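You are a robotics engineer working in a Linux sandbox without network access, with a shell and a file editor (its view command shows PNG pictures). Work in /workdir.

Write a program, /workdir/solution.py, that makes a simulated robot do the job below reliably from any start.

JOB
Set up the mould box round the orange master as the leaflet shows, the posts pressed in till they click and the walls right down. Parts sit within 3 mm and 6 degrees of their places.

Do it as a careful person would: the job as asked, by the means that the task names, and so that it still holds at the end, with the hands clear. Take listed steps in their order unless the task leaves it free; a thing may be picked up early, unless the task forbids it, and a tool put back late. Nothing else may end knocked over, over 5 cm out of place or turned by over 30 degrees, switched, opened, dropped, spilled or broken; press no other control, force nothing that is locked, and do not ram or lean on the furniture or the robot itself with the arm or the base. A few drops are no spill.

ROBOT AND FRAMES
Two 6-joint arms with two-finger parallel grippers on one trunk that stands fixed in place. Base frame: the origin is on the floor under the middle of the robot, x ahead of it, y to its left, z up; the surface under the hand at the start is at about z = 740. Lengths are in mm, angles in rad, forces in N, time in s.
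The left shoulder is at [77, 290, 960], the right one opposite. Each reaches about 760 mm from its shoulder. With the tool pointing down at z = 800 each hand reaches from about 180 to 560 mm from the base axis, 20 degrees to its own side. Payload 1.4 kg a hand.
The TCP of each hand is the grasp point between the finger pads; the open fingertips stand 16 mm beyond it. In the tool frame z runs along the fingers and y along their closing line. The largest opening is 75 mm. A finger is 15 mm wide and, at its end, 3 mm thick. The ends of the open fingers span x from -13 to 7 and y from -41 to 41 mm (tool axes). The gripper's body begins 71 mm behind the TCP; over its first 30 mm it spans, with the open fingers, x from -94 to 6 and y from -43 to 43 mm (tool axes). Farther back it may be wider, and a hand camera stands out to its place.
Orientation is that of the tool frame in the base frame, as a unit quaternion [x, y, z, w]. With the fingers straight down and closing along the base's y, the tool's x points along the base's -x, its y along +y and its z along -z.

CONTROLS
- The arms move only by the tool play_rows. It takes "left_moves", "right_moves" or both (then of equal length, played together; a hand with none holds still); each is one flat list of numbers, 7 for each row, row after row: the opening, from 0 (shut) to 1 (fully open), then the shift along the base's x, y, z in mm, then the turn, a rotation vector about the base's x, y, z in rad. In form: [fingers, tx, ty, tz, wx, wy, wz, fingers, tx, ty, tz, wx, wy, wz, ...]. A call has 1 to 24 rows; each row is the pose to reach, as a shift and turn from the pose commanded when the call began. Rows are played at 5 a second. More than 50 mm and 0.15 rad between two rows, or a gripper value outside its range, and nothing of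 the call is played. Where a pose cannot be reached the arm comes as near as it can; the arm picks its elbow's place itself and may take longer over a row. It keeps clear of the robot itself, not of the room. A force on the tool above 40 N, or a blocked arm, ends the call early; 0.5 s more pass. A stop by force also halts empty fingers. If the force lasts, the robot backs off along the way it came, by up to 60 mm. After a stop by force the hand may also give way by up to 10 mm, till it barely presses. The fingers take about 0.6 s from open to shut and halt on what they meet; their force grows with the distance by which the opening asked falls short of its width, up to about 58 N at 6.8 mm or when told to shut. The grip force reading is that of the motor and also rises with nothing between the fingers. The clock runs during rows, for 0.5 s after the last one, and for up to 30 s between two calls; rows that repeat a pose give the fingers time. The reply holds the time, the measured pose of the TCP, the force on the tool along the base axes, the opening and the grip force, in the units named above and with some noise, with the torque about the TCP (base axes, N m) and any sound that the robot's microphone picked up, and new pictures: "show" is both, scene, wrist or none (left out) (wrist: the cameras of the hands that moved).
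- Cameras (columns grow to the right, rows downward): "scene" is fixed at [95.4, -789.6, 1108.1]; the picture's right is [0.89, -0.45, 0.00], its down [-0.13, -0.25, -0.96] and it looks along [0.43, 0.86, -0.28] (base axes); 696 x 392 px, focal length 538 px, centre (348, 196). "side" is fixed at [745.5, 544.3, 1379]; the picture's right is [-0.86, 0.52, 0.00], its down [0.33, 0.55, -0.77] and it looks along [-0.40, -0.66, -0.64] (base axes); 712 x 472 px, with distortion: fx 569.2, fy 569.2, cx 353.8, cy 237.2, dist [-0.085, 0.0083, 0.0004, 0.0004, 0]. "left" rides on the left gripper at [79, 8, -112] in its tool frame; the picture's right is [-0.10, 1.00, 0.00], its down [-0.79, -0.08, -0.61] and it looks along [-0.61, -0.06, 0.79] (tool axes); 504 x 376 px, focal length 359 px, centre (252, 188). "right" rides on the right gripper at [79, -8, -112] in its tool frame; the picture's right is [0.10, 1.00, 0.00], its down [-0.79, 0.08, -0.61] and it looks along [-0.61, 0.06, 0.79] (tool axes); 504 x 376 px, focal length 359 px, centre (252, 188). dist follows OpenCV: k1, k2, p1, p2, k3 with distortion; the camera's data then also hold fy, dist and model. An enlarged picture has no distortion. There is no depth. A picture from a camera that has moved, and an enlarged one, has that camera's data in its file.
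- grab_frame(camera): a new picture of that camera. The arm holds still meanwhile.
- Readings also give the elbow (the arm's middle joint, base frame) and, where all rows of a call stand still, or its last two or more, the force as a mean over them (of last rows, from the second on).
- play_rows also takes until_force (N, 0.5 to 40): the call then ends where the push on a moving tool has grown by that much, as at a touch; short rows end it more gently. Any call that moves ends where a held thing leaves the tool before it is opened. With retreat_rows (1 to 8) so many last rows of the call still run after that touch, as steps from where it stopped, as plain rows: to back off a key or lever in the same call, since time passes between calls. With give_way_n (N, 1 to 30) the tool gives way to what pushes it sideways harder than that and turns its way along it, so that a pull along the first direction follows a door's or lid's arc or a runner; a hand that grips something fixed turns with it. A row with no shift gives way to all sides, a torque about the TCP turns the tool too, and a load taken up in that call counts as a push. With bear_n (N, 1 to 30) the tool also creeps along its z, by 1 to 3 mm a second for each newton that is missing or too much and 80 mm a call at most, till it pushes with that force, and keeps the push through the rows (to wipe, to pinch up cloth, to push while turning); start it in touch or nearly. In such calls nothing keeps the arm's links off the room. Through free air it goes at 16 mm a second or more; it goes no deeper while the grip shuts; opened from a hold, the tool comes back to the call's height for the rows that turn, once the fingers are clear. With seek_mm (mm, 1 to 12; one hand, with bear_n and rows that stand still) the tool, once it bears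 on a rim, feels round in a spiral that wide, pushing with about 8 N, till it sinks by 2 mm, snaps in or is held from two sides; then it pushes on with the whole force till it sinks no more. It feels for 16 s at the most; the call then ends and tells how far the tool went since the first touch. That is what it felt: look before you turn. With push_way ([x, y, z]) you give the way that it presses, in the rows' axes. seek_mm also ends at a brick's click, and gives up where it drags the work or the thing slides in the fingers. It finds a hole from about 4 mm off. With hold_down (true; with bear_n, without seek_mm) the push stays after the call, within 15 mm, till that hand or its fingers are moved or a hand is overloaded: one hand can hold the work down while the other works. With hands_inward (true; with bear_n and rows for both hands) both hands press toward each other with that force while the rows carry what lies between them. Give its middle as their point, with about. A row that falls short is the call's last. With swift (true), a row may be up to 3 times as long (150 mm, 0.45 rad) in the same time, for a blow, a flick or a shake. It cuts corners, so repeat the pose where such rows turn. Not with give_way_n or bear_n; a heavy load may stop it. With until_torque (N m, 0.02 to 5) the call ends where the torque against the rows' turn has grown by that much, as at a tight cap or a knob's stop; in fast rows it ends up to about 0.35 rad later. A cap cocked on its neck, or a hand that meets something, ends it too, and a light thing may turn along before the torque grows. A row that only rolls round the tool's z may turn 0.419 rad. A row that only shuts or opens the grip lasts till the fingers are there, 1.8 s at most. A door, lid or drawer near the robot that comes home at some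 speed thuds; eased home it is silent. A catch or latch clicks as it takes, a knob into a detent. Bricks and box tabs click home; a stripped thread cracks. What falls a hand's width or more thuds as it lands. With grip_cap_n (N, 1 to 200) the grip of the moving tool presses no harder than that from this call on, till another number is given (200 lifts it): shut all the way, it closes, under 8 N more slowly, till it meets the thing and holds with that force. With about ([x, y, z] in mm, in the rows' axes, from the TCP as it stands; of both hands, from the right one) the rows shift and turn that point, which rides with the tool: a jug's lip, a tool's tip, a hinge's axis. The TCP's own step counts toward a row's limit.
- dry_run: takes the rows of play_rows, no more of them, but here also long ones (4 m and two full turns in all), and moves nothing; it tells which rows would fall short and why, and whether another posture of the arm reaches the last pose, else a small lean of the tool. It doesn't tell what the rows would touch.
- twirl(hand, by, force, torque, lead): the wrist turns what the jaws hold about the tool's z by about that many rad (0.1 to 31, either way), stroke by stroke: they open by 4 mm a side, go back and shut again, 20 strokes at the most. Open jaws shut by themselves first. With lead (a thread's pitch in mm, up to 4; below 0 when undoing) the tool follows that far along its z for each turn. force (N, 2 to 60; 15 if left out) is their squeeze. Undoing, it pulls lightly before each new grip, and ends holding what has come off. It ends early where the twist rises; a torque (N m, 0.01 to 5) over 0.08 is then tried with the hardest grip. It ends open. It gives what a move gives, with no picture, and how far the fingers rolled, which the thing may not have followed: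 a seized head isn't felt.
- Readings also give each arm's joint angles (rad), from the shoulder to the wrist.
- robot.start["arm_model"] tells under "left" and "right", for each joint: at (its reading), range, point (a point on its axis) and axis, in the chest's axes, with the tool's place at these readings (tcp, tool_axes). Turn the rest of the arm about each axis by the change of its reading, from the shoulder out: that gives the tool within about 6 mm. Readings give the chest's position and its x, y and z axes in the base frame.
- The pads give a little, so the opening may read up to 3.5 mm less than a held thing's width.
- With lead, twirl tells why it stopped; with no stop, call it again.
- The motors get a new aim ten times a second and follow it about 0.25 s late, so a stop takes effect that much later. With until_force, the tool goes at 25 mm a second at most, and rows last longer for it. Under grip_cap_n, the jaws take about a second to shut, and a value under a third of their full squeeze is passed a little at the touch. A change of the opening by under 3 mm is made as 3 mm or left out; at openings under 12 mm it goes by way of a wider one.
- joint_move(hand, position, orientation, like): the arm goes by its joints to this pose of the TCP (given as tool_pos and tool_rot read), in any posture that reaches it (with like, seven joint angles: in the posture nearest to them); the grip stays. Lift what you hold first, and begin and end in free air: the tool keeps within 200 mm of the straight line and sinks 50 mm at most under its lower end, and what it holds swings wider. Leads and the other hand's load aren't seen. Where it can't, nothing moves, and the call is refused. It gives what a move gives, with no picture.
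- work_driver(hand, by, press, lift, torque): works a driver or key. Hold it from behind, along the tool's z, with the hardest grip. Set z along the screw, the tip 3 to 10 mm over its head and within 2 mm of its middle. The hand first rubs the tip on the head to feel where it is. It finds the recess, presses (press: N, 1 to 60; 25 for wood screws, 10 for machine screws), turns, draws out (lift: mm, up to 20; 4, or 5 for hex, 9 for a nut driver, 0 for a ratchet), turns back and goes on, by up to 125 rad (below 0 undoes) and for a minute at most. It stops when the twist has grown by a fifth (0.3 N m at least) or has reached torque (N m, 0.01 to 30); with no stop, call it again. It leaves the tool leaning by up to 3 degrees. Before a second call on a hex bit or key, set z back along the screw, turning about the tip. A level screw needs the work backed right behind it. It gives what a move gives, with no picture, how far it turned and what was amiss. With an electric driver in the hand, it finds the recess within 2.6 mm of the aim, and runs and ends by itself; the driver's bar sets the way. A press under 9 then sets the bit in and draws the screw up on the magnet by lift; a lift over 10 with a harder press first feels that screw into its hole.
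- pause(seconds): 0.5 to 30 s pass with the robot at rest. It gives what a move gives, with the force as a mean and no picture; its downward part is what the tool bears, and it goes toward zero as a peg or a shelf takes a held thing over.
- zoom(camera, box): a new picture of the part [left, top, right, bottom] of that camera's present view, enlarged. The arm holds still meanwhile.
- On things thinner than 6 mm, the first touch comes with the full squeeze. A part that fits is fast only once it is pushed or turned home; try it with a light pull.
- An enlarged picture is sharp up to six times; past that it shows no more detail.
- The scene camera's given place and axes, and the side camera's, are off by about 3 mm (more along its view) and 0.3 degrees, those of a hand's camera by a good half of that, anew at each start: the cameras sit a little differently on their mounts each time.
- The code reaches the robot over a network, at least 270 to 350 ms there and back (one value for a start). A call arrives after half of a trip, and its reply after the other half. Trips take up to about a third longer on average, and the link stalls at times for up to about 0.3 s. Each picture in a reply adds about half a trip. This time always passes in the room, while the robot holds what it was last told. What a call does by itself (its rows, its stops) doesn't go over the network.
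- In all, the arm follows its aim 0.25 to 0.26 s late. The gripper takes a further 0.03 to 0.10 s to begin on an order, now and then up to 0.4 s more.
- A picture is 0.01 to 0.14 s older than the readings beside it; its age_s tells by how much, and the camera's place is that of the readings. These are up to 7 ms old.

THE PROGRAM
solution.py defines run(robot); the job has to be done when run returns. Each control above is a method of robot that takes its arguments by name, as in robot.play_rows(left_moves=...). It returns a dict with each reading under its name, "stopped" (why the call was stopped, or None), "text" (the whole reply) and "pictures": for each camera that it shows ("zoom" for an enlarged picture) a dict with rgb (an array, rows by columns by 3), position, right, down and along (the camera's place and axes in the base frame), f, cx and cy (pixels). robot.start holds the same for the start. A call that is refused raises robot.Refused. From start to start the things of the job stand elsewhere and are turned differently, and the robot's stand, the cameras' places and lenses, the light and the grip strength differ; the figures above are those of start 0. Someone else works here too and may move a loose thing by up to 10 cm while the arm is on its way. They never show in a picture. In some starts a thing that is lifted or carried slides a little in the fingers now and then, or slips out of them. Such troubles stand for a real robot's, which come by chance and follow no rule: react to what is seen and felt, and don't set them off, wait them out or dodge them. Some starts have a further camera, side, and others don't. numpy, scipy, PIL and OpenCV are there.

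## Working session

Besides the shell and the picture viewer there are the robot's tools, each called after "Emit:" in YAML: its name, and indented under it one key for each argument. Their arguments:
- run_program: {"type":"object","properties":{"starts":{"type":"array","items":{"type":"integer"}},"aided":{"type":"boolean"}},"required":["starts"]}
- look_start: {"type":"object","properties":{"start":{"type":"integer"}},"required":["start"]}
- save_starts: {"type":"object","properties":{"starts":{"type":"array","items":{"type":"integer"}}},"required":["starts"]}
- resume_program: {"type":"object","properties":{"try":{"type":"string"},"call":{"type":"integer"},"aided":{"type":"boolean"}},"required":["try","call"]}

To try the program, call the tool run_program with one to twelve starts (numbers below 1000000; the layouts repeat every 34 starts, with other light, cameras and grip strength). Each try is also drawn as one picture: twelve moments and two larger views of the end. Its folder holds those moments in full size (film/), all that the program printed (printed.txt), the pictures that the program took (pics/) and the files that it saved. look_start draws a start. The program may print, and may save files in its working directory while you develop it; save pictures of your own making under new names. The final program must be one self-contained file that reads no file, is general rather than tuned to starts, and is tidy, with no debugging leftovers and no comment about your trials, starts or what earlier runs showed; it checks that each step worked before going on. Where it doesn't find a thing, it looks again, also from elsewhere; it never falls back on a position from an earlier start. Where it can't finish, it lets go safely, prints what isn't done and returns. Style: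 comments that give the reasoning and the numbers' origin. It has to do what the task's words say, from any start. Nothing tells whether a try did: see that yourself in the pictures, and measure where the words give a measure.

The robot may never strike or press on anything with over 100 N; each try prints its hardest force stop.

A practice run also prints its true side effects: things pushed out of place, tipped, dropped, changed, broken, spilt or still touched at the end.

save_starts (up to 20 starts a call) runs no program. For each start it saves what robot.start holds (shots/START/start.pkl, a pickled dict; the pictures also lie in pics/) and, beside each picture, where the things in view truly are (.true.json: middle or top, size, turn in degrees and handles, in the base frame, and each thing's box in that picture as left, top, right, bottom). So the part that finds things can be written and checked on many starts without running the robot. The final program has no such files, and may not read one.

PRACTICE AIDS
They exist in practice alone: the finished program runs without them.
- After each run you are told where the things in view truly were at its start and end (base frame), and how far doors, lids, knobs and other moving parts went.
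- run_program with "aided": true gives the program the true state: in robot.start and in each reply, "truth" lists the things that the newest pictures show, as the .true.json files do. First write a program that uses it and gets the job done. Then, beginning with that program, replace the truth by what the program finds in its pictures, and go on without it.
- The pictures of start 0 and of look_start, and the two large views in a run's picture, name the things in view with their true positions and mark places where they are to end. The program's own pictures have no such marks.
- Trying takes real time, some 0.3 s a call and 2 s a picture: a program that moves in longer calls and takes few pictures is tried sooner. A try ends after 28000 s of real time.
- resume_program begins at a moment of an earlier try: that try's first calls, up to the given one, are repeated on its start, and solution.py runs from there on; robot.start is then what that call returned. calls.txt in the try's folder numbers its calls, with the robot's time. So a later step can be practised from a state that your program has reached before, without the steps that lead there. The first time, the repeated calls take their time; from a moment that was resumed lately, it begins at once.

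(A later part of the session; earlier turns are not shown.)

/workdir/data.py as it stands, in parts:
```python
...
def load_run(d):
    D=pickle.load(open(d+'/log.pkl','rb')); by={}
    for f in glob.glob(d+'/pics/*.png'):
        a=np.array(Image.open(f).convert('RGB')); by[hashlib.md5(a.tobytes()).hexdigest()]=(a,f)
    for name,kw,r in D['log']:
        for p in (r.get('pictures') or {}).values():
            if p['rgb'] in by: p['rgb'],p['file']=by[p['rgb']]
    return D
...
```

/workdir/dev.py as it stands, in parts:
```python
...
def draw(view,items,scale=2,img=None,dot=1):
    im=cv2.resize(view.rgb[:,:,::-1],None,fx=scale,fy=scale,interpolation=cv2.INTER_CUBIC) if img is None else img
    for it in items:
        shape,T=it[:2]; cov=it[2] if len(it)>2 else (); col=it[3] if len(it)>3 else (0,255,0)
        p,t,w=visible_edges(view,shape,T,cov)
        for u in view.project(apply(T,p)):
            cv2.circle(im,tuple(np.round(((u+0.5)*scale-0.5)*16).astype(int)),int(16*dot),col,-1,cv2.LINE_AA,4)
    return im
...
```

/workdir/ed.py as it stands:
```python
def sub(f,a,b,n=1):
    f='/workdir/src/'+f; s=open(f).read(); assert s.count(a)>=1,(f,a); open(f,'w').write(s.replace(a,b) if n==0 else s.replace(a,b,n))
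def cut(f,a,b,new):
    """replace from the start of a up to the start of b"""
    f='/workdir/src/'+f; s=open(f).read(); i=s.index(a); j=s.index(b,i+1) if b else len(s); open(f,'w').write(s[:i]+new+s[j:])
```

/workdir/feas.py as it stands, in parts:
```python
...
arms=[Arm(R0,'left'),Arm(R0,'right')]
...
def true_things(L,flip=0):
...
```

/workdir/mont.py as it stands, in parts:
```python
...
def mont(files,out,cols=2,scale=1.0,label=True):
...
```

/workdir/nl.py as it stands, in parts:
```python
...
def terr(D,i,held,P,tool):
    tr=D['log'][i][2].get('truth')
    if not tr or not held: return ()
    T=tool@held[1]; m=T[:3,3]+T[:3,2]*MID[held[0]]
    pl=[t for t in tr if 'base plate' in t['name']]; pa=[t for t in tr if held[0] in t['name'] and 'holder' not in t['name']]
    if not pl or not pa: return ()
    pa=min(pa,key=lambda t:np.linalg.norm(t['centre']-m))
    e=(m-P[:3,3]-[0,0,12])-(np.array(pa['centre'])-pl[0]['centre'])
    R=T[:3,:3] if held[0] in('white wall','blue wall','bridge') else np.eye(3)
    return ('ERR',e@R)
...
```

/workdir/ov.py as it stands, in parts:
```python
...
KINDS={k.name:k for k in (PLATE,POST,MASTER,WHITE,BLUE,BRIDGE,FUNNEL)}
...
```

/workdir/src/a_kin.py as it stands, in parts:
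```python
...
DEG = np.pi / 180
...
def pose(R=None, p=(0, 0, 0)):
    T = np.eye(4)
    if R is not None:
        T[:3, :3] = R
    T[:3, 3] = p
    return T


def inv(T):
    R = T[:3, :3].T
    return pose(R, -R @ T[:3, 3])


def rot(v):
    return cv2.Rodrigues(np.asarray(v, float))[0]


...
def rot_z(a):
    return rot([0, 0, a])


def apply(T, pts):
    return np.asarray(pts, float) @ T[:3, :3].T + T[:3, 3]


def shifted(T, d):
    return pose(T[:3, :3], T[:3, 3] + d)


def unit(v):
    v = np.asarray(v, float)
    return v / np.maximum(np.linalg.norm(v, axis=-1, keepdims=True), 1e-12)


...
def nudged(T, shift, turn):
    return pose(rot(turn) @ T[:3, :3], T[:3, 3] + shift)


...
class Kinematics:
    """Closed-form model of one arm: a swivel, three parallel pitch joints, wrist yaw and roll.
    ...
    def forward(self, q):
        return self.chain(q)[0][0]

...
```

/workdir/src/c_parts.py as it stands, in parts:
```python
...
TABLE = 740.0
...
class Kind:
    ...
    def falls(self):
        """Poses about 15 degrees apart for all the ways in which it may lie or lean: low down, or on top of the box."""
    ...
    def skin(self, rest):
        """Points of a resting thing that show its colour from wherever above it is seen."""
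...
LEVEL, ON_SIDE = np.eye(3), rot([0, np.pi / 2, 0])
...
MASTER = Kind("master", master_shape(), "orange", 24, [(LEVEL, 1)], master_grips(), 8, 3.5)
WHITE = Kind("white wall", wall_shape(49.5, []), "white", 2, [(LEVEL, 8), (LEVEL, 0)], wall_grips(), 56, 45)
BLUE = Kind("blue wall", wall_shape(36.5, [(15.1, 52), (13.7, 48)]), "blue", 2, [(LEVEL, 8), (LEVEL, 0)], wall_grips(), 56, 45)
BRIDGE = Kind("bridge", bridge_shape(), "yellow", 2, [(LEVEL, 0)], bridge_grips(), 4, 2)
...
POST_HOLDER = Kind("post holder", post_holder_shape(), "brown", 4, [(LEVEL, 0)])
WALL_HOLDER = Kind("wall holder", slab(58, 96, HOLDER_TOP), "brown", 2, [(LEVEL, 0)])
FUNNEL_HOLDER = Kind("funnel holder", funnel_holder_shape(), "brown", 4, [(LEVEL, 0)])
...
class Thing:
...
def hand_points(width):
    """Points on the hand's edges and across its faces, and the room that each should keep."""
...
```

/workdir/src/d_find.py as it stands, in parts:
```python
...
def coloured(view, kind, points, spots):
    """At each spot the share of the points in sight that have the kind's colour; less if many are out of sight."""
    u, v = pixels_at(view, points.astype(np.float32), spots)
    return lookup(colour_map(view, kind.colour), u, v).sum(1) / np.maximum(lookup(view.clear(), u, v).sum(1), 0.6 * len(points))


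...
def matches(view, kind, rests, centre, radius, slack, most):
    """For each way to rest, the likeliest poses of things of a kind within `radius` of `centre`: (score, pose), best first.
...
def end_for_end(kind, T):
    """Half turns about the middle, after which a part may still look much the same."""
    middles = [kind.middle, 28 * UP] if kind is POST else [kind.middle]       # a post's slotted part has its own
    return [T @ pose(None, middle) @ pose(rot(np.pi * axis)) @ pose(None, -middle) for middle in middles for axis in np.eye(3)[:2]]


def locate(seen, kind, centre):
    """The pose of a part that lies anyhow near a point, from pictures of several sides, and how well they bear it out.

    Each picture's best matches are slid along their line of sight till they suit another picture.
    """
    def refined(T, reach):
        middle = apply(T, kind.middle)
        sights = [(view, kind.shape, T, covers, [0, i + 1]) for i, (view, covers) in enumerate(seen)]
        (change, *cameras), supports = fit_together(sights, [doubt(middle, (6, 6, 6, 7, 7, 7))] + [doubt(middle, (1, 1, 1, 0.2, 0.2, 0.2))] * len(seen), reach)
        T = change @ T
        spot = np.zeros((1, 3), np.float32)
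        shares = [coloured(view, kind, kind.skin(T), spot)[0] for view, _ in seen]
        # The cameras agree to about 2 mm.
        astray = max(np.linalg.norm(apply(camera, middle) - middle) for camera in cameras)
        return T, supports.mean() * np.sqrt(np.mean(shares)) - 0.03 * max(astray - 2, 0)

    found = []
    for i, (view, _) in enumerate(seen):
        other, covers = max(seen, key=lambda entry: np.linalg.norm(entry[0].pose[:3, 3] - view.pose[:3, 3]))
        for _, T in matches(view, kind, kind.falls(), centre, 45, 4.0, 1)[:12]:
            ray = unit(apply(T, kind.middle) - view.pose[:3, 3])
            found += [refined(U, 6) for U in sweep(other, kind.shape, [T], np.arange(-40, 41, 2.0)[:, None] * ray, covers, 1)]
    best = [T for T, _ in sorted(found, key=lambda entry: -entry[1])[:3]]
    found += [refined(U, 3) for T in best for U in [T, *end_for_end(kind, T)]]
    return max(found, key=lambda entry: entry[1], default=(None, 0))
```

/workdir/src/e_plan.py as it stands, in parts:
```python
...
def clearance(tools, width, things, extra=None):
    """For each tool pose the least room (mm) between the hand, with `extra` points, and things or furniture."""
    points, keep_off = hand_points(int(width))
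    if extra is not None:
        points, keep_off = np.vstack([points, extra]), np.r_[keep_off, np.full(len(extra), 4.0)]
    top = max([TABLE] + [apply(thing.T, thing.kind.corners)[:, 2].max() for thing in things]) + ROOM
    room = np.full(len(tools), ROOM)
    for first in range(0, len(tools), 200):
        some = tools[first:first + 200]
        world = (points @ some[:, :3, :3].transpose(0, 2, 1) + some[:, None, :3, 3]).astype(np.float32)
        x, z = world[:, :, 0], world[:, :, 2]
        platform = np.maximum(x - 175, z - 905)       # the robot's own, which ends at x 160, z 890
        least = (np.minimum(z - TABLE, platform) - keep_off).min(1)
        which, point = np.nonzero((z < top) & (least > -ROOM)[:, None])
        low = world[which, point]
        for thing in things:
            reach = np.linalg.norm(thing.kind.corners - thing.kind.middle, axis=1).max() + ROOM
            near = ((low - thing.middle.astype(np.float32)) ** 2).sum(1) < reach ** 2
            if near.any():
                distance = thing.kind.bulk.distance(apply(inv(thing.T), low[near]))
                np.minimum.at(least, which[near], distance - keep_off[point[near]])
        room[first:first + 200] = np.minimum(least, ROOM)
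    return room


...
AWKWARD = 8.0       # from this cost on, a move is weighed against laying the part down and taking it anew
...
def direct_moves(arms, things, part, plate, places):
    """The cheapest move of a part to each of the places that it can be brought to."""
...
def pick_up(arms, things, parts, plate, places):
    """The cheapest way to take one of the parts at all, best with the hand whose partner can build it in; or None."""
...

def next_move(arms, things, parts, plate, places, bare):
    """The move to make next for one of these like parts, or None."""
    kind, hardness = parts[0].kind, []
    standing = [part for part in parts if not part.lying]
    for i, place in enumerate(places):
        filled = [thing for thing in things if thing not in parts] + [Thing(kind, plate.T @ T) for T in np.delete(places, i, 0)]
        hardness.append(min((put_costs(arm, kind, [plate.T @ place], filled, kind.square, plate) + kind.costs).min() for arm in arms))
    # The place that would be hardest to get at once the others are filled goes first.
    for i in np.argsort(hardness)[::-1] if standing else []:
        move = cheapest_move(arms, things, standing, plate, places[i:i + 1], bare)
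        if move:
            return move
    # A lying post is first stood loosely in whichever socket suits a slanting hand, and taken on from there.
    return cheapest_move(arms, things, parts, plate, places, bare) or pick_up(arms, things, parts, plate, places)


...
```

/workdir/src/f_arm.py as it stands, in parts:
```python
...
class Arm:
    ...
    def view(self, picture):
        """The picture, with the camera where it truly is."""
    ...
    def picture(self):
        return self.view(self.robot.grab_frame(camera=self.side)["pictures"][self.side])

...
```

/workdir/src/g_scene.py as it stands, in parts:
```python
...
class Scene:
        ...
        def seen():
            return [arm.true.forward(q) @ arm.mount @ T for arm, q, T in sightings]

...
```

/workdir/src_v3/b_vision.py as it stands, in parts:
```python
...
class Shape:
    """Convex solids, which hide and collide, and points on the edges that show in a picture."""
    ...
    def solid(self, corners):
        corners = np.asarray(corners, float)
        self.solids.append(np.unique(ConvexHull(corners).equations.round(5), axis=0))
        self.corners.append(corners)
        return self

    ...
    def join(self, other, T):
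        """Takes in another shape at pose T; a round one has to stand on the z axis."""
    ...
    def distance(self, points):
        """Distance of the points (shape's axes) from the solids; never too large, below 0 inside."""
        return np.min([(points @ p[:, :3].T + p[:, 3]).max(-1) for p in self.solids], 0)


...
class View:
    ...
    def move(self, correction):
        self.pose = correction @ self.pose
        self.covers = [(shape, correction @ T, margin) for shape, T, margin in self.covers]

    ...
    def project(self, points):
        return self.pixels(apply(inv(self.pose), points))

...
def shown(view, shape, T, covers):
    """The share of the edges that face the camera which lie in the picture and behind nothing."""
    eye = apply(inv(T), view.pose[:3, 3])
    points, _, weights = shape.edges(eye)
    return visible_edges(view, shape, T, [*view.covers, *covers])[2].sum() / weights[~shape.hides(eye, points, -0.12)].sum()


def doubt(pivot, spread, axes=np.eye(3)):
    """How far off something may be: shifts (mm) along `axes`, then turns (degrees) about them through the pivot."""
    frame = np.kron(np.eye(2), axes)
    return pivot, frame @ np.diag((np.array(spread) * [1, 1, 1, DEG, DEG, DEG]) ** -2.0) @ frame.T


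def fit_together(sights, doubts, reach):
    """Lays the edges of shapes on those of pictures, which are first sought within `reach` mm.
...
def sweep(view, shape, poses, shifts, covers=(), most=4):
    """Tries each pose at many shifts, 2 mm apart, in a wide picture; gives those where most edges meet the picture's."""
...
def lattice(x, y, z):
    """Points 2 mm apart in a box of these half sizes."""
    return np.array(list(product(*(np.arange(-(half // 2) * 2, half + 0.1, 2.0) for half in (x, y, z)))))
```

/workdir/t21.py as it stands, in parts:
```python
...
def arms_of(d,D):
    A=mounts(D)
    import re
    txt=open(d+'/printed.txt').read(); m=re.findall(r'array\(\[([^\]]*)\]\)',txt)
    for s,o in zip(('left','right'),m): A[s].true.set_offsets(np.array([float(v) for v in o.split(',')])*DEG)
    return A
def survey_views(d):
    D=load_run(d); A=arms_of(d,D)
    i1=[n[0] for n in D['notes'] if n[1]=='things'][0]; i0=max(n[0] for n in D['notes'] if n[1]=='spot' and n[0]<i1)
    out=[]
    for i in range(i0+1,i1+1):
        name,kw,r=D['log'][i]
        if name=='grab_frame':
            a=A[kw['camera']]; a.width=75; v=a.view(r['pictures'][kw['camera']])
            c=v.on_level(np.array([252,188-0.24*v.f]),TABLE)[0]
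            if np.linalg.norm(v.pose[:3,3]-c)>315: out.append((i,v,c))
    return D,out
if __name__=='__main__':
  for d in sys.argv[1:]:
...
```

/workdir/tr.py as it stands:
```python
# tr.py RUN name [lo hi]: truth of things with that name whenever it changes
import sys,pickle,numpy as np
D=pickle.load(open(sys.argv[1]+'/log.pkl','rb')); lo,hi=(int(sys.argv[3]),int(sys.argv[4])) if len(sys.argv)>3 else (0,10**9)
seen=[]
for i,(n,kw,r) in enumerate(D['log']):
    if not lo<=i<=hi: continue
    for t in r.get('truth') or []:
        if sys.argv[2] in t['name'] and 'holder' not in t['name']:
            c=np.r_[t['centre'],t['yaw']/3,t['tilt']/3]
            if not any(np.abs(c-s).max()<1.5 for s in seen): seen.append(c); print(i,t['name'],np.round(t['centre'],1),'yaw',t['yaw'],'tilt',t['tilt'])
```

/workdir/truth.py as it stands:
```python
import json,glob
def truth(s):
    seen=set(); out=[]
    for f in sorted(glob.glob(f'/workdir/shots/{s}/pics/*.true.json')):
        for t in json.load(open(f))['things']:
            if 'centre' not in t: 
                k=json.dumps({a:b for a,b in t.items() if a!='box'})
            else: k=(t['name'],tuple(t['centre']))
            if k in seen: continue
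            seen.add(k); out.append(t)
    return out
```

View /workdir/pics/m.png

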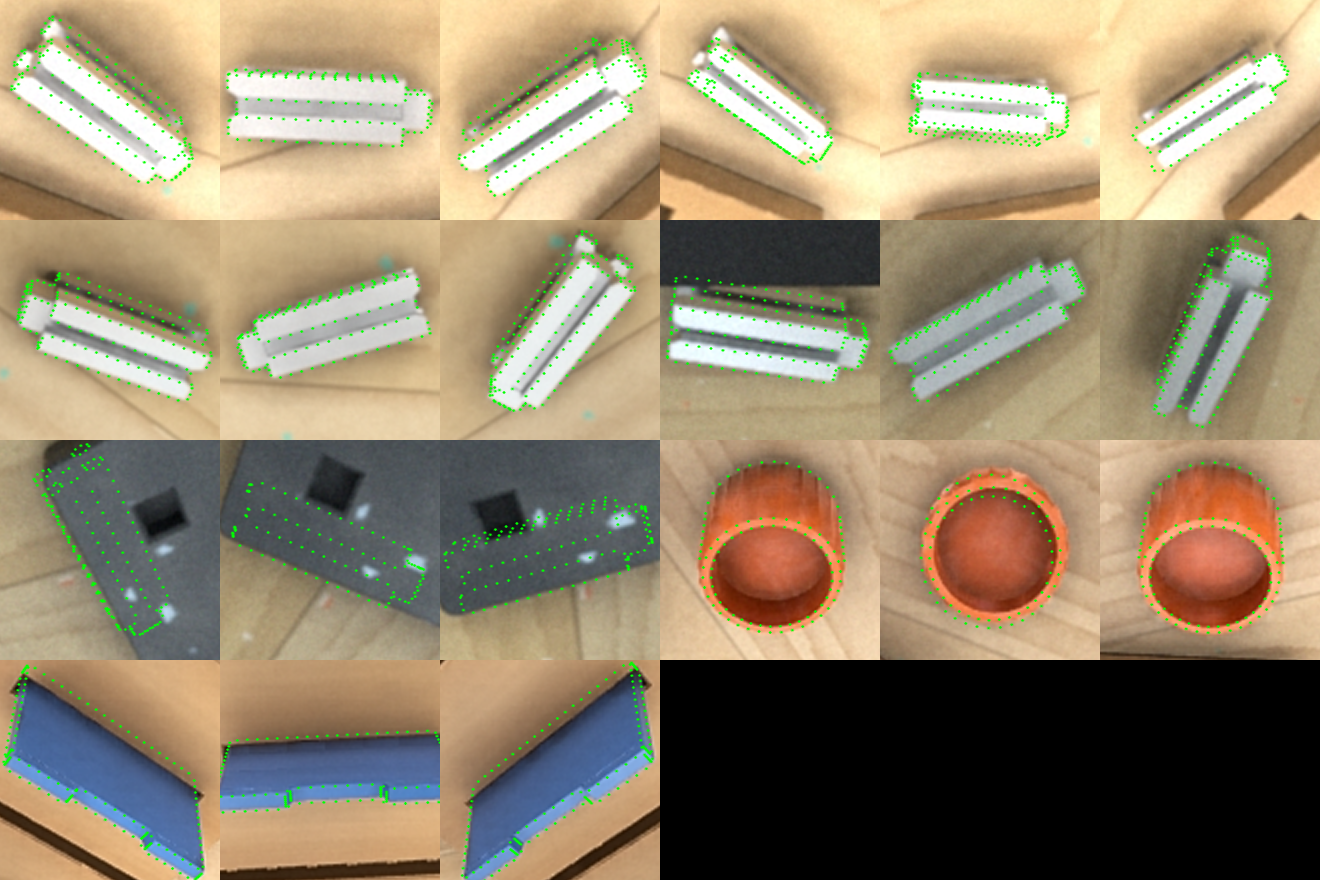

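```bash
cd /workdir
python3 - <<'EOF'
from ed import *
sub('src/e_plan.py','platform = np.maximum(x - 175, z - 905)       # the robot\'s own, which ends at x 160, z 890',
    'platform = np.maximum(x - 186, z - 910)       # the robot\'s own ends at x 160, z 890, and it keeps off by itself')
sub('src/e_plan.py','''def next_move(arms, things, parts, plate, places, bare):
    """The move to make next for one of these like parts, or None."""
    kind, hardness = parts[0].kind, []
''','''def first_of_two(arms, things, parts, plate, places):
    """Of two like parts and two places, the direct move that is cheapest together with the one that must follow; or None."""
    def total(move):
        after = [thing for thing in things if thing is not move.thing] + [Thing(move.thing.kind, move.goal)]
        left = places[[not np.array_equal(place, move.place) for place in places]]
        following = direct_moves(arms, after, parts[move.thing is parts[0]], plate, left)
        return move.cost + min([other.cost for other in following] + [3 * AWKWARD])
    return min((move for part in parts for move in direct_moves(arms, things, part, plate, places)), key=total, default=None)


def next_move(arms, things, parts, plate, places, bare):
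    """The move to make next for one of these like parts, or None."""
    kind, hardness = parts[0].kind, []
    if kind in (WHITE, BLUE) and len(parts) == len(places) == 2:
        return first_of_two(arms, things, parts, plate, places) or pick_up(arms, things, parts, plate, places)
''')
sub('src/c_parts.py','"white", 2, [(LEVEL, 8), (LEVEL, 0)]','"white", 2, [(LEVEL, 8)]')
sub('src/c_parts.py','"blue", 2, [(LEVEL, 8), (LEVEL, 0)]','"blue", 2, [(LEVEL, 8)]')
EOF
export OMP_NUM_THREADS=1 OPENBLAS_NUM_THREADS=1; timeout 560 python3 feas2.py | sed 's/ p[^ ]*//g'
```

```text
0 m:2r20 w:3r24 w:2r0 b:2r24 b:2r12 b:7r42 f:2l36 6s
1 m:2l20 w:2r12 w:2r12 b:2r12 b:2r24 b:5l50 f:3l43 11s
2 m:2l20 w:3r24 w:3r36 b:2r12 b:14r36 b:13l30 f:2l28 6s
3 m:3l43 w:2r0 w:2r0 b:2r12 b:6r24 b:7r42 f:2l10 2s
4 m:2l20 w:4r48 w:3r36 b:2r24 b:13r36 b:3l30 f:2l28 2s
5 m:2l20 w:2r0 w:2r0 b:2r12 b:2r12 b:5r42 f:2r10 3s
6 m:2l20 w:3r24 w:3l24 b:3l36 b:2r12 b:4r42 f:2l20 3s
7 m:2l20 w:2r0 w:2r12 b:2r12 b:2r24 b:2l15 f:2l20 6s
8 m:2l20 w:2r0 w:2r0 b:2r12 b:12r24 b:3l30 f:3l43 5s
9 m:2l28 w:3l24 w:2r12 b:2r12 b:4l36 b:10l30 f:2l10 7s
10 m:2l28 w:2r0 w:3r0 b:2r12 b:13r36 b:2r15 f:2l10 5s
11 m:3l43 w:2r12 w:3r24 b:3r36 b:10r36 b:10l42 f:2l36 7s
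12 m:4l50 w:3r24 w:2r12 b:3r24 b:3r24 b:13r50 f:2l20 4s
13 m:2r28 w:4r48 w:3r24 b:11r48 b:4r36 b>5l0 b:3r30 f:3l36 10s
14 m:2l20 w:2r12 w:3r24 b:2r12 b:3r36 b:10l42 f:2l10 12s
15 m:2l36 w:2r0 w:2r12 b:2r12 b:2r12 b:4r42 f:3l43 5s
16 m:2l20 w:3r36 w:3r24 b:2r24 b:34l48 b>13r42 b:2l0 f:2l20 6s
17 m:2l28 w:3l12 w:9l36 b:5l36 b:3r36 b>19l50 b:2l15 f:3l43 4s
18 m:2l20 w:2r0 w:2r12 b:2r12 b:3r24 b:3l30 f:2l28 7s
19 m:3l36 w:2r0 w:2r0 b:2r12 b:2r12 b:7r42 f:3l43 3s
20 m:3r43 w:3r36 w:3r12 b:2r12 b:13r36 b:3l15 f:2l20 7s
21 m:2l28 w:2r0 w:3r12 b:2r24 b:2r12 b:11l42 f:2l10 9s
22 m:3l43 w:3r36 w:3r24 b:10r48 b:6r48 b:11l42 f:2l20 5s
23 m:2l28 w:2r0 w:2r12 b:2r12 b:3r36 b:3r30 f:3r43 7s
24 m:2l20 w:2r0 w:2r0 b:2r12 b:2r12 b:4l42 f:2l20 5s
25 m:3l43 w:2r12 w:2r0 b:2r12 b:2r12 b:3r30 f:2l10 3s
26 m:2l20 w:2r0 w:2r0 b:2r12 b:3r24 b:3l30 f:3l43 8s
27 m:3l43 w:4r36 w:2r0 b:2r24 b:2r12 b>18r42 b:2r0 f:3l43 8s
28 m:3l43 w:3l24 w:3r24 b:2r24 b:4r36 b:3l30 f:3l43 4s
29 m:2l36 w:2r12 w:2r0 b:2r12 b:3r24 b:12l50 f:2r36 5s
30 m:2l28 w:3r12 w:8r36 b:3r36 b:19r24 b:17l50 f:2r36 11s
31 m:2l36 w:2r12 w:2r0 b:2r24 b:2r12 b:4r30 f:2l28 3s
32 m:2l20 w:3r24 w:5l48 b:5l48 b:10r24 b>20r50 b:2l15 f:6l50 8s
33 m:2r28 w:2r0 w:2r12 b:2r12 b:2r24 b:14r50 f:3l43 5sTraceback (most recent call last):
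  File "<stdin>", line 2, in <module>
  File "/workdir/ed.py", line 2, in sub
    f='/workdir/src/'+f; s=open(f).read(); assert s.count(a)>=1,(f,a); open(f,'w').write(s.replace(a,b) if n==0 else s.replace(a,b,n))
                           ~~~~^^^
FileNotFoundError: [Errno 2] No such file or directory: '/workdir/src/src/e_plan.py'
```

```bash
cd /workdir; python3 - <<'EOF'
from ed import *
sub('e_plan.py','platform = np.maximum(x - 175, z - 905)       # the robot\'s own, which ends at x 160, z 890',
    'platform = np.maximum(x - 186, z - 910)       # the robot\'s own ends at x 160, z 890, and it keeps off by itself')
sub('e_plan.py','''def next_move(arms, things, parts, plate, places, bare):
    """The move to make next for one of these like parts, or None."""
    kind, hardness = parts[0].kind, []
''','''def first_of_two(arms, things, parts, plate, places):
    """Of two like parts and two places, the direct move that is cheapest together with the one that must follow; or None."""
    def total(move):
        after = [thing for thing in things if thing is not move.thing] + [Thing(move.thing.kind, move.goal)]
        left = places[[not np.array_equal(place, move.place) for place in places]]
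        following = direct_moves(arms, after, parts[move.thing is parts[0]], plate, left)
        return move.cost + min([other.cost for other in following] + [3 * AWKWARD])
    return min((move for part in parts for move in direct_moves(arms, things, part, plate, places)), key=total, default=None)


def next_move(arms, things, parts, plate, places, bare):
    """The move to make next for one of these like parts, or None."""
    kind, hardness = parts[0].kind, []
    if kind in (WHITE, BLUE) and len(parts) == len(places) == 2:
        return first_of_two(arms, things, parts, plate, places) or pick_up(arms, things, parts, plate, places)
''')
sub('c_parts.py','"white", 2, [(LEVEL, 8), (LEVEL, 0)]','"white", 2, [(LEVEL, 8)]')
sub('c_parts.py','"blue", 2, [(LEVEL, 8), (LEVEL, 0)]','"blue", 2, [(LEVEL, 8)]')
EOF
export OMP_NUM_THREADS=1 OPENBLAS_NUM_THREADS=1; timeout 560 python3 feas2.py | sed 's/ p[^ ]*//g' | awk '{print $1,$3,$4,$5,$6}' | paste - - 
```

```text
0 w:2r0 w:3r24 b:2r24 b:2r12	1 w:2r0 w:2r12 b:2r12 b:2r24
2 w:2r12 w:3r36 b:2r12 b:14r36	3 w:2r0 w:3r0 b:2r12 b:6r48
4 w:3r24 w:4r48 b:3r36 b:10r48	5 w:2r0 w:2r0 b:2r12 b:2r12
6 w:3l24 w:3r24 b:3l36 b:2r12	7 w:2r12 w:2r0 b:2r12 b:2r24
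8 w:2r0 w:2r0 b:2r12 b:12r24	9 w:3l24 w:2r12 b:3l36 b:2r12
10 w:2r0 w:3r0 b:2r12 b:13r36	11 w:2r12 w:3r24 b:2r12 b:10r36
12 w:2r12 w:3r24 b:2r12 b:3r36	13 w:3r24 w:4r48 b:2r24 b:11r48
14 w:3r24 w:2r12 b:3r36 b:2r12	15 w:2r12 w:2r0 b:2r12 b:2r12
16 w:3r24 w:3r36 b:4l36 b:2r24	17 w:2l12 w:3r36 b:5l36 b:3r36
18 w:2r0 w:2r12 b:2r12 b:3r24	19 w:2r0 w:2r0 b:2r12 b:2r12
20 w:2r12 w:4r36 b:3r36 b:12r24	21 w:3l36 w:2r0 b:2r24 b:2r12
22 w:3r12 w:3r36 b:2r12 b:10r48	23 w:2r0 w:2r12 b:2r12 b:3r36
24 w:2r0 w:2r0 b:2r12 b:2r12	25 w:2r12 w:2r0 b:2r12 b:2r12
26 w:2r0 w:2r12 b:2r12 b:3r24	27 w:2r0 w:4r36 b:2r12 b:2r24
28 w:3l24 w:3r24 b:2r24 b:4r36	29 w:2r0 w:2r12 b:2r12 b:3r24
30 w:3r12 w:8r36 b:3r36 b:19r24	31 w:2r12 w:2r0 b:2r12 b:2r24
32 w:3l36 w:3r24 b:5l48 b:10r24	33 w:2r0 w:2r12 b:2r12 b:2r24
```

```bash
cd /workdir; python3 - <<'EOF'
from ed import *
cut('d_find.py','def locate(seen, kind, centre):',None,'''def triangulate(seen, kind, T, reach):
    """The pose near T that suits pictures from several sides, and how well they bear it out.

    The cameras' places are up to 4 mm off, so the shape finds its own place in each picture and only its turn is shared.
    """
    starts = [(sweep(view, kind.shape, [T], lattice(4, 4, 0) @ view.pose[:3, :3].T, covers, 1) or [T])[0] for view, covers in seen]
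    sights = [(view, kind.shape, starts[i], covers, [0, i + 1]) for i, (view, covers) in enumerate(seen)]
    middle = apply(T, kind.middle)
    (change, *own), supports = fit_together(sights, [doubt(middle, (6, 6, 6, 7, 7, 7))] + [doubt(middle, (2, 2, 2, 0.2, 0.2, 0.2))] * len(seen), reach)
    poses = [shift @ change @ start for shift, start in zip(own, starts)]
    middles = np.array([apply(U, kind.middle) for U in poses])
    rays = unit(middles - [view.pose[:3, 3] for view, _ in seen])
    across = np.eye(3) - 0.98 * rays[:, :, None] * rays[:, None]
    middle = np.linalg.solve(across.sum(0), np.einsum("nij,nj->i", across, middles))
    T = shifted(change @ T, middle - apply(change @ T, kind.middle))
    miss = np.linalg.norm(np.einsum("nij,nj->ni", across, middles - middle), axis=1).max()
    sunk = TABLE - apply(T, kind.corners)[:, 2].min()
    shares = np.array([shown(view, kind.shape, U, covers) for (view, covers), U in zip(seen, poses)])
    colours = np.array([coloured(view, kind, kind.skin(U), np.zeros((1, 3), np.float32))[0] for (view, _), U in zip(seen, poses)])
    merit = shares @ (supports * np.sqrt(colours)) / max(shares.sum(), 0.4 * len(seen))
    return T, merit - 0.03 * (max(miss - 2.5, 0) + max(sunk - 5, 0))


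def locate(seen, kind, centre):
    """The pose of a part that lies anyhow near a point, from pictures of several sides, and how well they bear it out.

    Each picture's best matches are slid along their line of sight till they suit another picture.
    """
    def best(count):
        return [T for T, _ in sorted(found, key=lambda entry: -entry[1])[:count]]

    found = []
    for view, _ in seen:
        other, covers = max(seen, key=lambda entry: np.linalg.norm(entry[0].pose[:3, 3] - view.pose[:3, 3]))
        for _, T in matches(view, kind, kind.falls(), centre, 45, 4.0, 1)[:12]:
            ray = unit(apply(T, kind.middle) - view.pose[:3, 3])
            found += [triangulate(seen, kind, U, 6) for U in sweep(other, kind.shape, [T], np.arange(-40, 41, 2.0)[:, None] * ray, covers, 1)]
    found += [triangulate(seen, kind, U, 4) for T in best(4) for U in [T, *end_for_end(kind, T)]]
    found += [triangulate(seen, kind, T, 2.5) for T in best(3)]
    return max(found, key=lambda entry: entry[1], default=(None, 0))
''')
EOF
cat > t29.py <<'EOF'
# re-run locate for noted 'fallen' results: t29.py RUN... 
from t21 import *
import time
from multiprocessing import Pool
KINDS.update({k.name:k for k in (POST_HOLDER,WALL_HOLDER,FUNNEL_HOLDER)})
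def stored(D,A,i):
    out=[];j=i
    while len(out)<3:
        name,kw,r=D['log'][j]
        if name=='grab_frame': a=A[kw['camera']]; a.width=75; out.append(a.view(r['pictures'][kw['camera']]))
        j-=1
    return out[::-1]
def nearest_truth(D,i,name,c):
    ts=[t for j in range(i-5,i+1) for t in D['log'][j][2].get('truth') or [] if name in t['name'] and 'holder' not in t['name']]
    return min(ts,key=lambda t:np.linalg.norm(t['centre']-c),default=None)
def one(d):
    D=load_run(d); A=arms_of(d,D); ims=[]; msg=[]
    for k,n in enumerate(D['notes']):
        if n[1]=='fallen':
            kind=KINDS[n[2]]; c=D['notes'][k-1][4] if D['notes'][k-1][1]=='fallen?' else [m for m in D['notes'][:k] if m[1]=='fallen?'][-1][4]
            V=stored(D,A,n[0])
            known=[m[2] for m in D['notes'][:k] if m[1]=='things'][-1]
            covers=[(KINDS[a].shape,T,1.) for a,T in known if a=='base plate' or 'holder' in a] if len(n)<6 else [(KINDS[a].shape,T,1.) for a,T in n[5]]
            t=time.time(); T,m=locate([(v,covers) for v in V],kind,c)
            if T is None: msg.append('%s %d %s old %.2f new None'%(d[5:],n[0],kind.name,n[3])); continue
            middle=apply(T,kind.middle); tr=nearest_truth(D,n[0],kind.name,middle)
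            msg.append('%s %d %s old %.2f new %.2f err %s tilt %.0f/%s up %s %.0fs'%(d[5:],n[0],kind.name,n[3],m,(middle-tr['centre']).round() if tr else None,np.degrees(np.arccos(T[2,2])),tr and tr['tilt'],T[2,:3].round(2),time.time()-t))
            for v in V[::2]:
                im=draw(v,[(kind.shape,T,v.covers+covers)],1.5,dot=.7); u=(v.project(middle)*1.5).astype(int); u=np.clip(u,100,np.array(im.shape[1::-1])-100); im=im[u[1]-100:u[1]+100,u[0]-100:u[0]+100].copy()
                cv2.putText(im,'%s %d %.2f'%(d[-3:],n[0],m),(3,14),0,.45,(0,0,255),1); ims.append(im)
    return msg,ims
if __name__=='__main__':
  ims=[]
  with Pool(2) as p:
    for msg,im in p.imap(one,sys.argv[1:]): print('\n'.join(msg),flush=True); ims+=im
  mont(ims,'pics/m.png',8)
EOF
export OMP_NUM_THREADS=1 OPENBLAS_NUM_THREADS=1; timeout 570 python3 t29.py runs/018_start{67,94,64,81,66}
```

```text
018_start67 433 post old 0.34 new 0.56 err [1. 0. 2.] tilt 90/90 up [ 0.09  1.   -0.  ] 8s
018_start67 439 post old 0.21 new 0.21 err [-7. 15. 20.] tilt 179/0 up [-0.01 -0.   -1.  ] 7s
018_start67 445 post old 0.25 new 0.57 err [2. 1. 1.] tilt 0/0 up [ 0.   -0.01  1.  ] 7s
018_start67 453 post old 0.16 new 0.49 err [ 0.  2. -1.] tilt 1/0 up [ 0.01 -0.01  1.  ] 5s
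018_start67 459 post old 0.18 new 0.53 err [2. 1. 0.] tilt 0/0 up [-0.  0.  1.] 7s
018_start67 469 post old 0.36 new 0.20 err [-57. -43. -10.] tilt 92/0 up [ 0.49  0.87 -0.04] 8s
018_start67 475 post old 0.25 new 0.23 err [-69. -22.  -8.] tilt 81/0 up [ 0.92 -0.36  0.16] 8s
018_start67 722 post old 0.36 new 0.58 err [1. 1. 3.] tilt 91/90 up [-0.02 -1.   -0.01] 6s
018_start67 728 post old 0.11 new 0.14 err [-65. -93. 101.] tilt 60/90 up [-0.06 -0.86  0.51] 3s
018_start67 736 post old 0.17 new 0.22 err [107. 251.  18.] tilt 79/90 up [-0.94 -0.28  0.2 ] 7s
018_start67 744 post old 0.38 new 0.55 err [3. 1. 2.] tilt 90/90 up [0.19 0.98 0.  ] 6s
018_start67 752 post old 0.22 new 0.55 err [1. 1. 1.] tilt 0/0 up [-0.01 -0.    1.  ] 8s
018_start67 758 post old 0.18 new 0.52 err [-0.  3.  1.] tilt 1/0 up [ 0.01 -0.    1.  ] 7s
018_start94 321 post old 0.32 new 0.49 err [1. 1. 4.] tilt 90/90 up [-0.99  0.12 -0.  ] 10s
018_start94 329 post old 0.17 new 0.20 err [ 16. -33.  50.] tilt 88/90 up [-0.99  0.11  0.04] 8s
018_start94 337 post old 0.31 new 0.48 err [2. 0. 5.] tilt 89/90 up [-0.22 -0.98  0.01] 6s
018_start94 345 post old 0.15 new 0.27 err [-84.  15. -26.] tilt 89/0 up [0.98 0.19 0.02] 8s
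018_start64 240 post old 0.38 new 0.58 err [-2.  2.  4.] tilt 90/90 up [0.99 0.11 0.  ] 9s
018_start64 246 post old 0.24 new 0.21 err [-125.   91.  -15.] tilt 78/0 up [-0.96 -0.19  0.2 ] 7s
018_start64 254 post old 0.16 new 0.20 err [-45. 197.  35.] tilt 137/90 up [ 0.6  -0.33 -0.73] 6s
018_start64 262 post old 0.22 new 0.51 err [ 2. -0.  3.] tilt 91/90 up [ 0.98 -0.19 -0.02] 8s
018_start64 270 post old 0.20 new 0.15 err [  40. -105.   71.] tilt 147/90 up [ 0.44  0.33 -0.83] 9s
018_start81 463 master old 0.50 new 0.74 err [-0.  0.  3.] tilt 1/0 up [-0.02  0.    1.  ] 3s
018_start66 459 blue wall old 0.43 new 0.69 err [-0. -2. -1.] tilt 0/0 up [-0.01 -0.    1.  ] 5s
```

```bash
cd /workdir; cat > t30.py <<'EOF'
# things that changed place while not being handled
import pickle,glob,numpy as np
for d in sorted(glob.glob('runs/01[3-9]_*/log.pkl')+glob.glob('runs/02*/log.pkl')):
    D=pickle.load(open(d,'rb')); first={}; out=[]
    grips={}
    name=None
    for n in D['notes']:
        if n[1]=='move': name=n[2]
        if n[1]=='gripped': grips.setdefault(name,n[0])
    for i,(n,kw,r) in enumerate(D['log']):
        for t in r.get('truth') or []:
            k=t['name']
            if 'stud' in k or 'corner post' in k or k.endswith('wall'): continue
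            g=min([v for a,v in grips.items() if a in k and 'holder' not in k] or [1e9])
            if i>=g: continue
            c=np.array(t['centre'],float)
            if k in first and np.linalg.norm(c-first[k][0])>8: out.append('%s %d->%d by %.0f yaw %+.0f tilt %s'%(k,first[k][1],i,np.linalg.norm(c-first[k][0]),t['yaw']-first[k][2],t['tilt']))
            first[k]=(c,i,t['yaw'])
    if out: print(d[5:-8],out)
EOF
python3 t30.py
```

```text
Traceback (most recent call last):
  File "/workdir/t30.py", line 18, in <module>
    first[k]=(c,i,t['yaw'])
                  ~^^^^^^^
KeyError: 'yaw'
```

```bash
cd /workdir; sed -i "s/if 'stud' in k or/if 'yaw' not in t or 'stud' in k or/" t30.py; python3 t30.py
```

```text
014_start70 ['fluted master model 461->462 by 59 yaw +4 tilt 0']
014_start72 ['fluted master model 397->398 by 85 yaw +1 tilt 0']
015_start75 ['mould box leaflet 119->120 by 9 yaw -2 tilt 0']
016_start81 ['mould base plate 438->439 by 45 yaw +2 tilt 5', 'mould base plate 440->441 by 41 yaw +1 tilt 10', 'mould base plate 441->442 by 15 yaw +0 tilt 9', 'mould base plate 442->443 by 53 yaw +0 tilt 7', 'mould base plate 447->448 by 47 yaw -1 tilt 10', 'mould base plate 449->450 by 29 yaw -1 tilt 16', 'mould base plate 451->452 by 360 yaw +51 tilt 29']
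017_start92 ['mould box leaflet 588->589 by 18 yaw -5 tilt 0']
017_start96 ['red pouring funnel 67->68 by 71 yaw +11 tilt 62']
018_start64 ['mould box leaflet 795->845 by 18 yaw -4 tilt 0']
018_start81 ['fluted master model 440->441 by 70 yaw +14 tilt 0']
```

```bash
cd /workdir; cat > t31.py <<'EOF'
from feas import *
np.set_printoptions(precision=0,suppress=True,linewidth=200)
A={'left':arms[0],'right':arms[1]}
names={}
for d in sorted(glob.glob('runs/01[3-9]_*/log.pkl')):
    D=pickle.load(open(d,'rb')); seen={}
    for i,(n,kw,r) in enumerate(D['log']):
        for t in r.get('truth') or []:
            names.setdefault(t['name'],t)
            if 'leaflet' in t['name']: seen.setdefault(t['name'],t)
    if d[5:8] in('017','018'): print(d[5:-8],[(k[:9],t['centre'],t.get('size'),t.get('yaw')) for k,t in seen.items()])
print(list(names))
for d,lo,hi in (('runs/015_start75',117,121),('runs/017_start92',586,590),('runs/018_start64',796,846)):
    D=pickle.load(open(d+'/log.pkl','rb')); print(d)
    for i in range(lo,hi):
        n,kw,r=D['log'][i]
        if n=='play_rows':
            s='left' if 'left_moves' in kw else 'right'; T=A[s].motors.forward(np.array(r[s+'_joint angles'])[Kinematics.USED]); P=apply(T,hand_points(75)[0])
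            if P[:,0].max()>690: print(' ',i,s,T[:3,3],'farthest',P[P[:,0].argmax()],[m[1] for m in D['notes'] if m[0] in(i,i+1,i+2)][:4])
EOF
python3 t31.py
```

```text
017_start70 [('mould box', [813.0, -3.0, 873.0], [420.0, 193.0, 265.0], -91.0)]
017_start76 [('mould box', [818.0, -48.0, 873.0], [420.0, 193.0, 265.0], -89.0)]
017_start80 [('mould box', [850.0, 86.0, 873.0], [420.0, 193.0, 265.0], -86.0)]
017_start81 [('mould box', [789.0, -43.0, 873.0], [420.0, 193.0, 265.0], -95.0)]
017_start82 [('mould box', [806.0, 25.0, 873.0], [420.0, 193.0, 265.0], -88.0)]
017_start88 [('mould box', [772.0, 77.0, 873.0], [420.0, 193.0, 265.0], -82.0)]
017_start89 [('mould box', [810.0, 66.0, 873.0], [420.0, 193.0, 265.0], -89.0)]
017_start92 [('mould box', [784.0, 58.0, 873.0], [420.0, 193.0, 265.0], -94.0)]
017_start93 [('mould box', [821.0, -21.0, 873.0], [420.0, 193.0, 265.0], -90.0)]
017_start94 [('mould box', [800.0, 0.0, 873.0], [420.0, 193.0, 265.0], -87.0)]
017_start95 [('mould box', [850.0, -9.0, 873.0], [420.0, 193.0, 265.0], -91.0)]
017_start96 [('mould box', [815.0, 65.0, 873.0], [420.0, 193.0, 265.0], -91.0), ('clock lea', [818.0, -520.0, 873.0], [420.0, 193.0, 265.0], -90.0)]
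018_start64 [('mould box', [860.0, 25.0, 873.0], [420.0, 193.0, 265.0], -91.0)]
018_start66 [('mould box', [904.0, 1.0, 873.0], [420.0, 193.0, 265.0], -94.0)]
018_start67 [('mould box', [817.0, -105.0, 873.0], [420.0, 193.0, 265.0], -89.0)]
018_start70 [('mould box', [813.0, -3.0, 873.0], [420.0, 193.0, 265.0], -91.0)]
018_start81 [('mould box', [789.0, -43.0, 873.0], [420.0, 193.0, 265.0], -95.0)]
018_start82 [('mould box', [806.0, 25.0, 873.0], [420.0, 193.0, 265.0], -88.0)]
018_start84 [('mould box', [811.0, 73.0, 873.0], [420.0, 193.0, 265.0], -90.0)]
018_start92 [('mould box', [784.0, 58.0, 873.0], [420.0, 193.0, 265.0], -94.0)]
018_start94 [('mould box', [800.0, 0.0, 873.0], [420.0, 193.0, 265.0], -87.0)]
018_start96 [('mould box', [815.0, 65.0, 873.0], [420.0, 193.0, 265.0], -91.0)]
['mould base plate', 'fluted master model', 'long white wall', 'notched blue wall', 'yellow bridge bar', 'red pouring funnel', 'slotted corner post', 'wall holder', 'post holder', 'small orange stud', 'large teal stud', 'stud holder', 'funnel holder', 'teal t-shirt', 'mould box leaflet', 'yellow centre cover', 'clock movement', 'marbled clock dial', 'clock leaflet']
runs/015_start75
  120 left [701. 316. 865.] farthest [737. 278. 968.] []
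runs/017_start92
  589 left [779. 262. 866.] farthest [800. 299. 866.] ['examine', 'near', 'trouble']
runs/018_start64
  796 left [693. 260. 765.] farthest [741. 278. 869.] ['gripped']
  797 left [690. 259. 773.] farthest [740. 278. 876.] []
```

```bash
cd /workdir; cat > t31.py <<'EOF'
# how near the hands came to the leaflets
from feas import *
np.set_printoptions(precision=0,suppress=True,linewidth=200)
A={'left':arms[0],'right':arms[1]}
TENT=Shape().solid(np.array([[x,y,z] for x in(-210,210) for y,z in((-96.5,0),(96.5,0),(37,265))]))
pts=hand_points(75)[0][::6]
for d in sys.argv[1:]:
    D=pickle.load(open(d+'/log.pkl','rb')); L={}
    for n,kw,r in D['log']:
        for t in r.get('truth') or []:
            if 'leaflet' in t['name']: L.setdefault(t['name'],pose(rot_z(t['yaw']*DEG),[*t['centre'][:2],740]))
    L.setdefault('clock leaflet',pose(rot_z(-np.pi/2),[818,-520,740])); out=[]
    for i,(n,kw,r) in enumerate(D['log']):
        if n=='play_rows' and 'left_joint angles' in r:
            s='left' if 'left_moves' in kw else 'right'; E=A[s].motors.forward(np.array(r[s+'_joint angles'])[Kinematics.USED])
            rows=np.reshape(kw[s+'_moves'],(-1,7)); S=pose(rot(-rows[-1,4:])@E[:3,:3],E[:3,3]-rows[-1,1:4])
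            W=np.array([apply(nudged(S,w[1:4],w[4:]),pts) for w in rows])
            if W[...,0].max()>640:
                for k,T in L.items():
                    c=TENT.distance(apply(inv(T),W.reshape(-1,3))); 
                    if c.min()<25: out.append('%d%s%s %.0f@%s%s'%(i,s[0],k[0],c.min(),W.reshape(-1,3)[c.argmin()],[m[1] for m in D['notes'] if m[0]>=i][:1]))
    print(d[5:],L['mould box leaflet'][:2,3] if 'mould box leaflet' in L else None,*out[:5])
EOF
python3 t31.py runs/015_start75 runs/016* runs/017* runs/018*; python3 tr.py runs/018_start64 leaflet;  python3 tr.py runs/018_start64 bridge 780 850
```

```text
015_start75 [729. 125.] 81lm 3@[673. 224. 824.]['examine'] 83lm 6@[674. 225. 833.]['examine'] 103lm 17@[663. 208. 834.]['examine'] 105lm 24@[663. 210. 851.]['examine'] 107lm 12@[673. 235. 843.]['examine']
016_start80 [850.  86.]
016_start81 [789. -43.]
016_start82 [806.  25.]
016_start83 [811.   8.] 839lm 24@[715. 245. 772.]['landed'] 840lm 23@[715. 244. 771.]['gripped'] 841lm 23@[713. 245. 765.]['plate']
016_start84 [811.  73.]
016_start85 [856. 103.]
016_start86 [805. -32.]
016_start87 [ 807. -108.]
016_start88 [772.  77.] 397lm 24@[679. 261. 854.]['examine'] 622lm 1@[701. 255. 842.]['examine'] 625lm 2@[704. 256. 852.]['examine']
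016_start89 [810.  66.]
016_start90 [804.  46.] 551lm 24@[684. 147. 747.]['landed'] 552lm 23@[685. 147. 747.]['gripped'] 553lm 23@[683. 149. 743.]['plate']
016_start91 [798.  13.]
017_start70 [813.  -3.]
017_start76 [818. -48.]
017_start80 [850.  86.] 512rc 10@[ 738. -300.  786.]['examine'] 514rc 2@[ 731. -310.  763.]['nudge'] 515rc 0@[ 734. -311.  765.]['landed'] 516rc 0@[ 734. -312.  766.]['gripped'] 517rc -0@[ 730. -311.  757.]['plate']
017_start81 [789. -43.]
017_start82 [806.  25.]
017_start88 [772.  77.] 123lm -4@[712. 262. 856.]['examine'] 125lm -3@[713. 256. 858.]['examine'] 130lm -11@[718. 256. 850.]['examine'] 132lm -3@[720. 257. 873.]['examine']
017_start89 [810.  66.]
017_start92 [784.  58.] 589lm -27@[789. 222. 859.]['examine'] 591lm -28@[787. 223. 854.]['move'] 592lm -33@[779. 223. 826.]['move'] 594lm -12@[784. 222. 884.]['examine'] 596lm -3@[776. 224. 886.]['examine']
017_start93 [821. -21.]
017_start94 [800.   0.]
017_start95 [850.  -9.]
017_start96 [815.  65.]
018_start64 [860.  25.]
018_start66 [904.   1.]
018_start67 [ 817. -105.]
018_start70 [813.  -3.]
018_start81 [789. -43.]
018_start82 [806.  25.]
018_start84 [811.  73.]
018_start92 [784.  58.]
018_start94 [800.   0.]
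018_start96 [815.  65.]
86 mould box leaflet [860.  25. 873.] yaw -91.0 tilt 0
845 mould box leaflet [878.  21. 873.] yaw -95.0 tilt 0
780 yellow bridge bar [700. 199. 749.] yaw 88.0 tilt 0
796 yellow bridge bar [735. 196. 750.] yaw 123.0 tilt 2
797 yellow bridge bar [732. 196. 756.] yaw 123.0 tilt 2
798 yellow bridge bar [234. -57. 789.] yaw 73.0 tilt 2
799 yellow bridge bar [233. -56. 769.] yaw 72.0 tilt 2
801 yellow bridge bar [245. -44. 771.] yaw 74.0 tilt 10
802 yellow bridge bar [246. -44. 773.] yaw 75.0 tilt 10
808 yellow bridge bar [246. -44. 749.] yaw 82.0 tilt 0
818 yellow bridge bar [243. -44. 749.] yaw 82.0 tilt 0
819 yellow bridge bar [242. -42. 762.] yaw 82.0 tilt 1
820 yellow bridge bar [449.  25. 850.] yaw 167.0 tilt 1
821 yellow bridge bar [462.  33. 840.] yaw 173.0 tilt 0
825 yellow bridge bar [467.  32. 815.] yaw 173.0 tilt 2
828 yellow bridge bar [466.  33. 805.] yaw 173.0 tilt 2
```

```bash
cd /workdir; cat > t32.py <<'EOF'
from feas import *
np.set_printoptions(precision=0,suppress=True,linewidth=200)
L={};C={}
for d in sorted(glob.glob('runs/01[0-9]_*/log.pkl')):
    s=int(d.split('start')[1].split('/')[0]); D=pickle.load(open(d,'rb'))
    for n,kw,r in D['log']:
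        for t in r.get('truth') or []:
            if t['name']=='mould box leaflet': L.setdefault(s%34,{}).setdefault(s,(*t['centre'][:2],t['yaw']))
            if t['name']=='clock leaflet': C.setdefault(s%34,{}).setdefault(s,(*t['centre'][:2],t['yaw']))
for k in sorted(L):
    th=true_things(truth(k)); far=max(th,key=lambda t:t.middle[0])
    print(k,*[np.array(v) for v in L[k].values()],'clock',*[np.array(v) for v in C.get(k,{}).values()],'far',far.kind.name,far.middle[:2])
EOF
python3 t32.py; python3 nl.py runs/018_start64 785 822 move,take,landed,gripped,held; python3 - <<'EOF'
import pickle,numpy as np
D=pickle.load(open('/workdir/runs/018_start64/log.pkl','rb'))
for i in range(797,806):
    n,kw,r=D['log'][i]; print(i,n,r.get('left_tool_pos'),r.get('left_wrist_force'),r.get('left_gripper_width'),r.get('stopped'))
EOF
```

```text
1 [776. -52. -93.] clock far funnel [677. 235.]
2 [813.  -3. -91.] clock far bridge [634. 117.]
3 [832. -37. -97.] clock far master [687. 232.]
4 [807.  31. -90.] clock far blue wall [ 643. -173.]
6 [796. 122. -85.] clock far bridge [ 588. -159.]
7 [729. 125. -91.] clock far funnel holder [566. 305.]
8 [818. -48. -89.] clock far funnel [661. 162.]
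10 [785. -59. -87.] clock far blue wall [ 621. -235.]
11 [834.  88. -90.] clock far master [680. 208.]
12 [850.  86. -86.] clock far bridge [ 734. -240.]
13 [789. -43. -95.] [789. -43. -95.] clock far blue wall [ 609. -284.]
14 [806.  25. -88.] clock far bridge [625. 165.]
15 [811.   8. -92.] [811.   8. -92.] clock far funnel [708. 290.]
16 [811.  73. -90.] clock far bridge [650.  40.]
17 [856. 103. -88.] clock far funnel [687. 462.]
18 [805. -32. -89.] [805. -32. -89.] clock far funnel [612. 137.]
19 [ 807. -108.  -89.] [ 807. -108.  -89.] clock far master [665. 190.]
20 [772.  76. -82.] [772.  77. -82.] clock far blue wall [ 604. -213.]
21 [810.  66. -89.] clock far bridge [648. 217.]
22 [804.  46. -90.] [804.  46. -90.] clock far bridge [643. 134.]
23 [798.  13. -90.] [798.  13. -90.] clock far funnel [640.  -1.]
24 [784.  58. -94.] [784.  58. -94.] clock far bridge [603.  70.]
25 [821. -21. -90.] [821. -21. -90.] clock far master [670.  95.]
26 [800.   0. -87.] [800.   0. -87.] clock far funnel [643.  83.]
27 [850.  -9. -91.] clock far master [692. 201.]
28 [815.  65. -91.] clock [ 818. -520.  -90.] far master [703. 342.]
30 [860.  25. -91.] clock far bridge [700. 199.]
31 [805. -15. -90.] clock far master [643. 172.]
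32 [904.   1. -94.] clock far funnel [744. 330.]
33 [ 817. -105.  -89.] clock far bridge [ 663. -180.]
786 move bridge left 19.4 tilt 50 None
792 take left bridge [-0.1  1.1 -2.9 -0.   0.   0.1] 75.0
795 landed [ 0.  -0.2 -1.8 -0.1  0.  -0.2]
796 gripped 25.8 [ 0.7 -0.4 -0.1  0.1  0.   0. ]
800 held bridge 0.71 [ 0.7 -0.3 17.8 -0.1 11.5 -0.3]
809 move bridge left 1.9 tilt 15 [0. 0.]
814 take left bridge [-5.1  4.4 -8.4 -0.  -0.  -0.2] 44.0
817 landed [ 1.4 -0.6  0.6 -0.4 -0.2  0.1]
818 gripped 25.2 [ 1.4 -0.6  0.6 -0.4 -0.2  0.1]
797 play_rows [689.9, 258.6, 773.1] [4.8, 0.1, -2.1] 25.8 None
798 play_rows [250.5, 4.8, 807.3] [0.6, -0.3, 1.6] 25.8 None
799 play_rows [249.9, 5.5, 786.8] [0.2, -0.4, 0.9] 25.8 None
800 grab_frame None None None None
801 play_rows [260.7, 21.8, 772.9] [-3.9, -2.3, 21.3] 25.8 None
802 play_rows [261.0, 21.9, 773.8] [-4.6, -0.2, 20.8] 25.8 None
803 play_rows [259.0, 20.9, 773.5] [-5.1, 1.3, 19.3] 25.8 None
804 play_rows [260.0, 21.3, 773.0] [-4.6, 1.1, 23.6] 25.8 None
805 play_rows [258.3, 20.5, 772.5] [-4.4, 1.5, 21.8] 25.8 None
```

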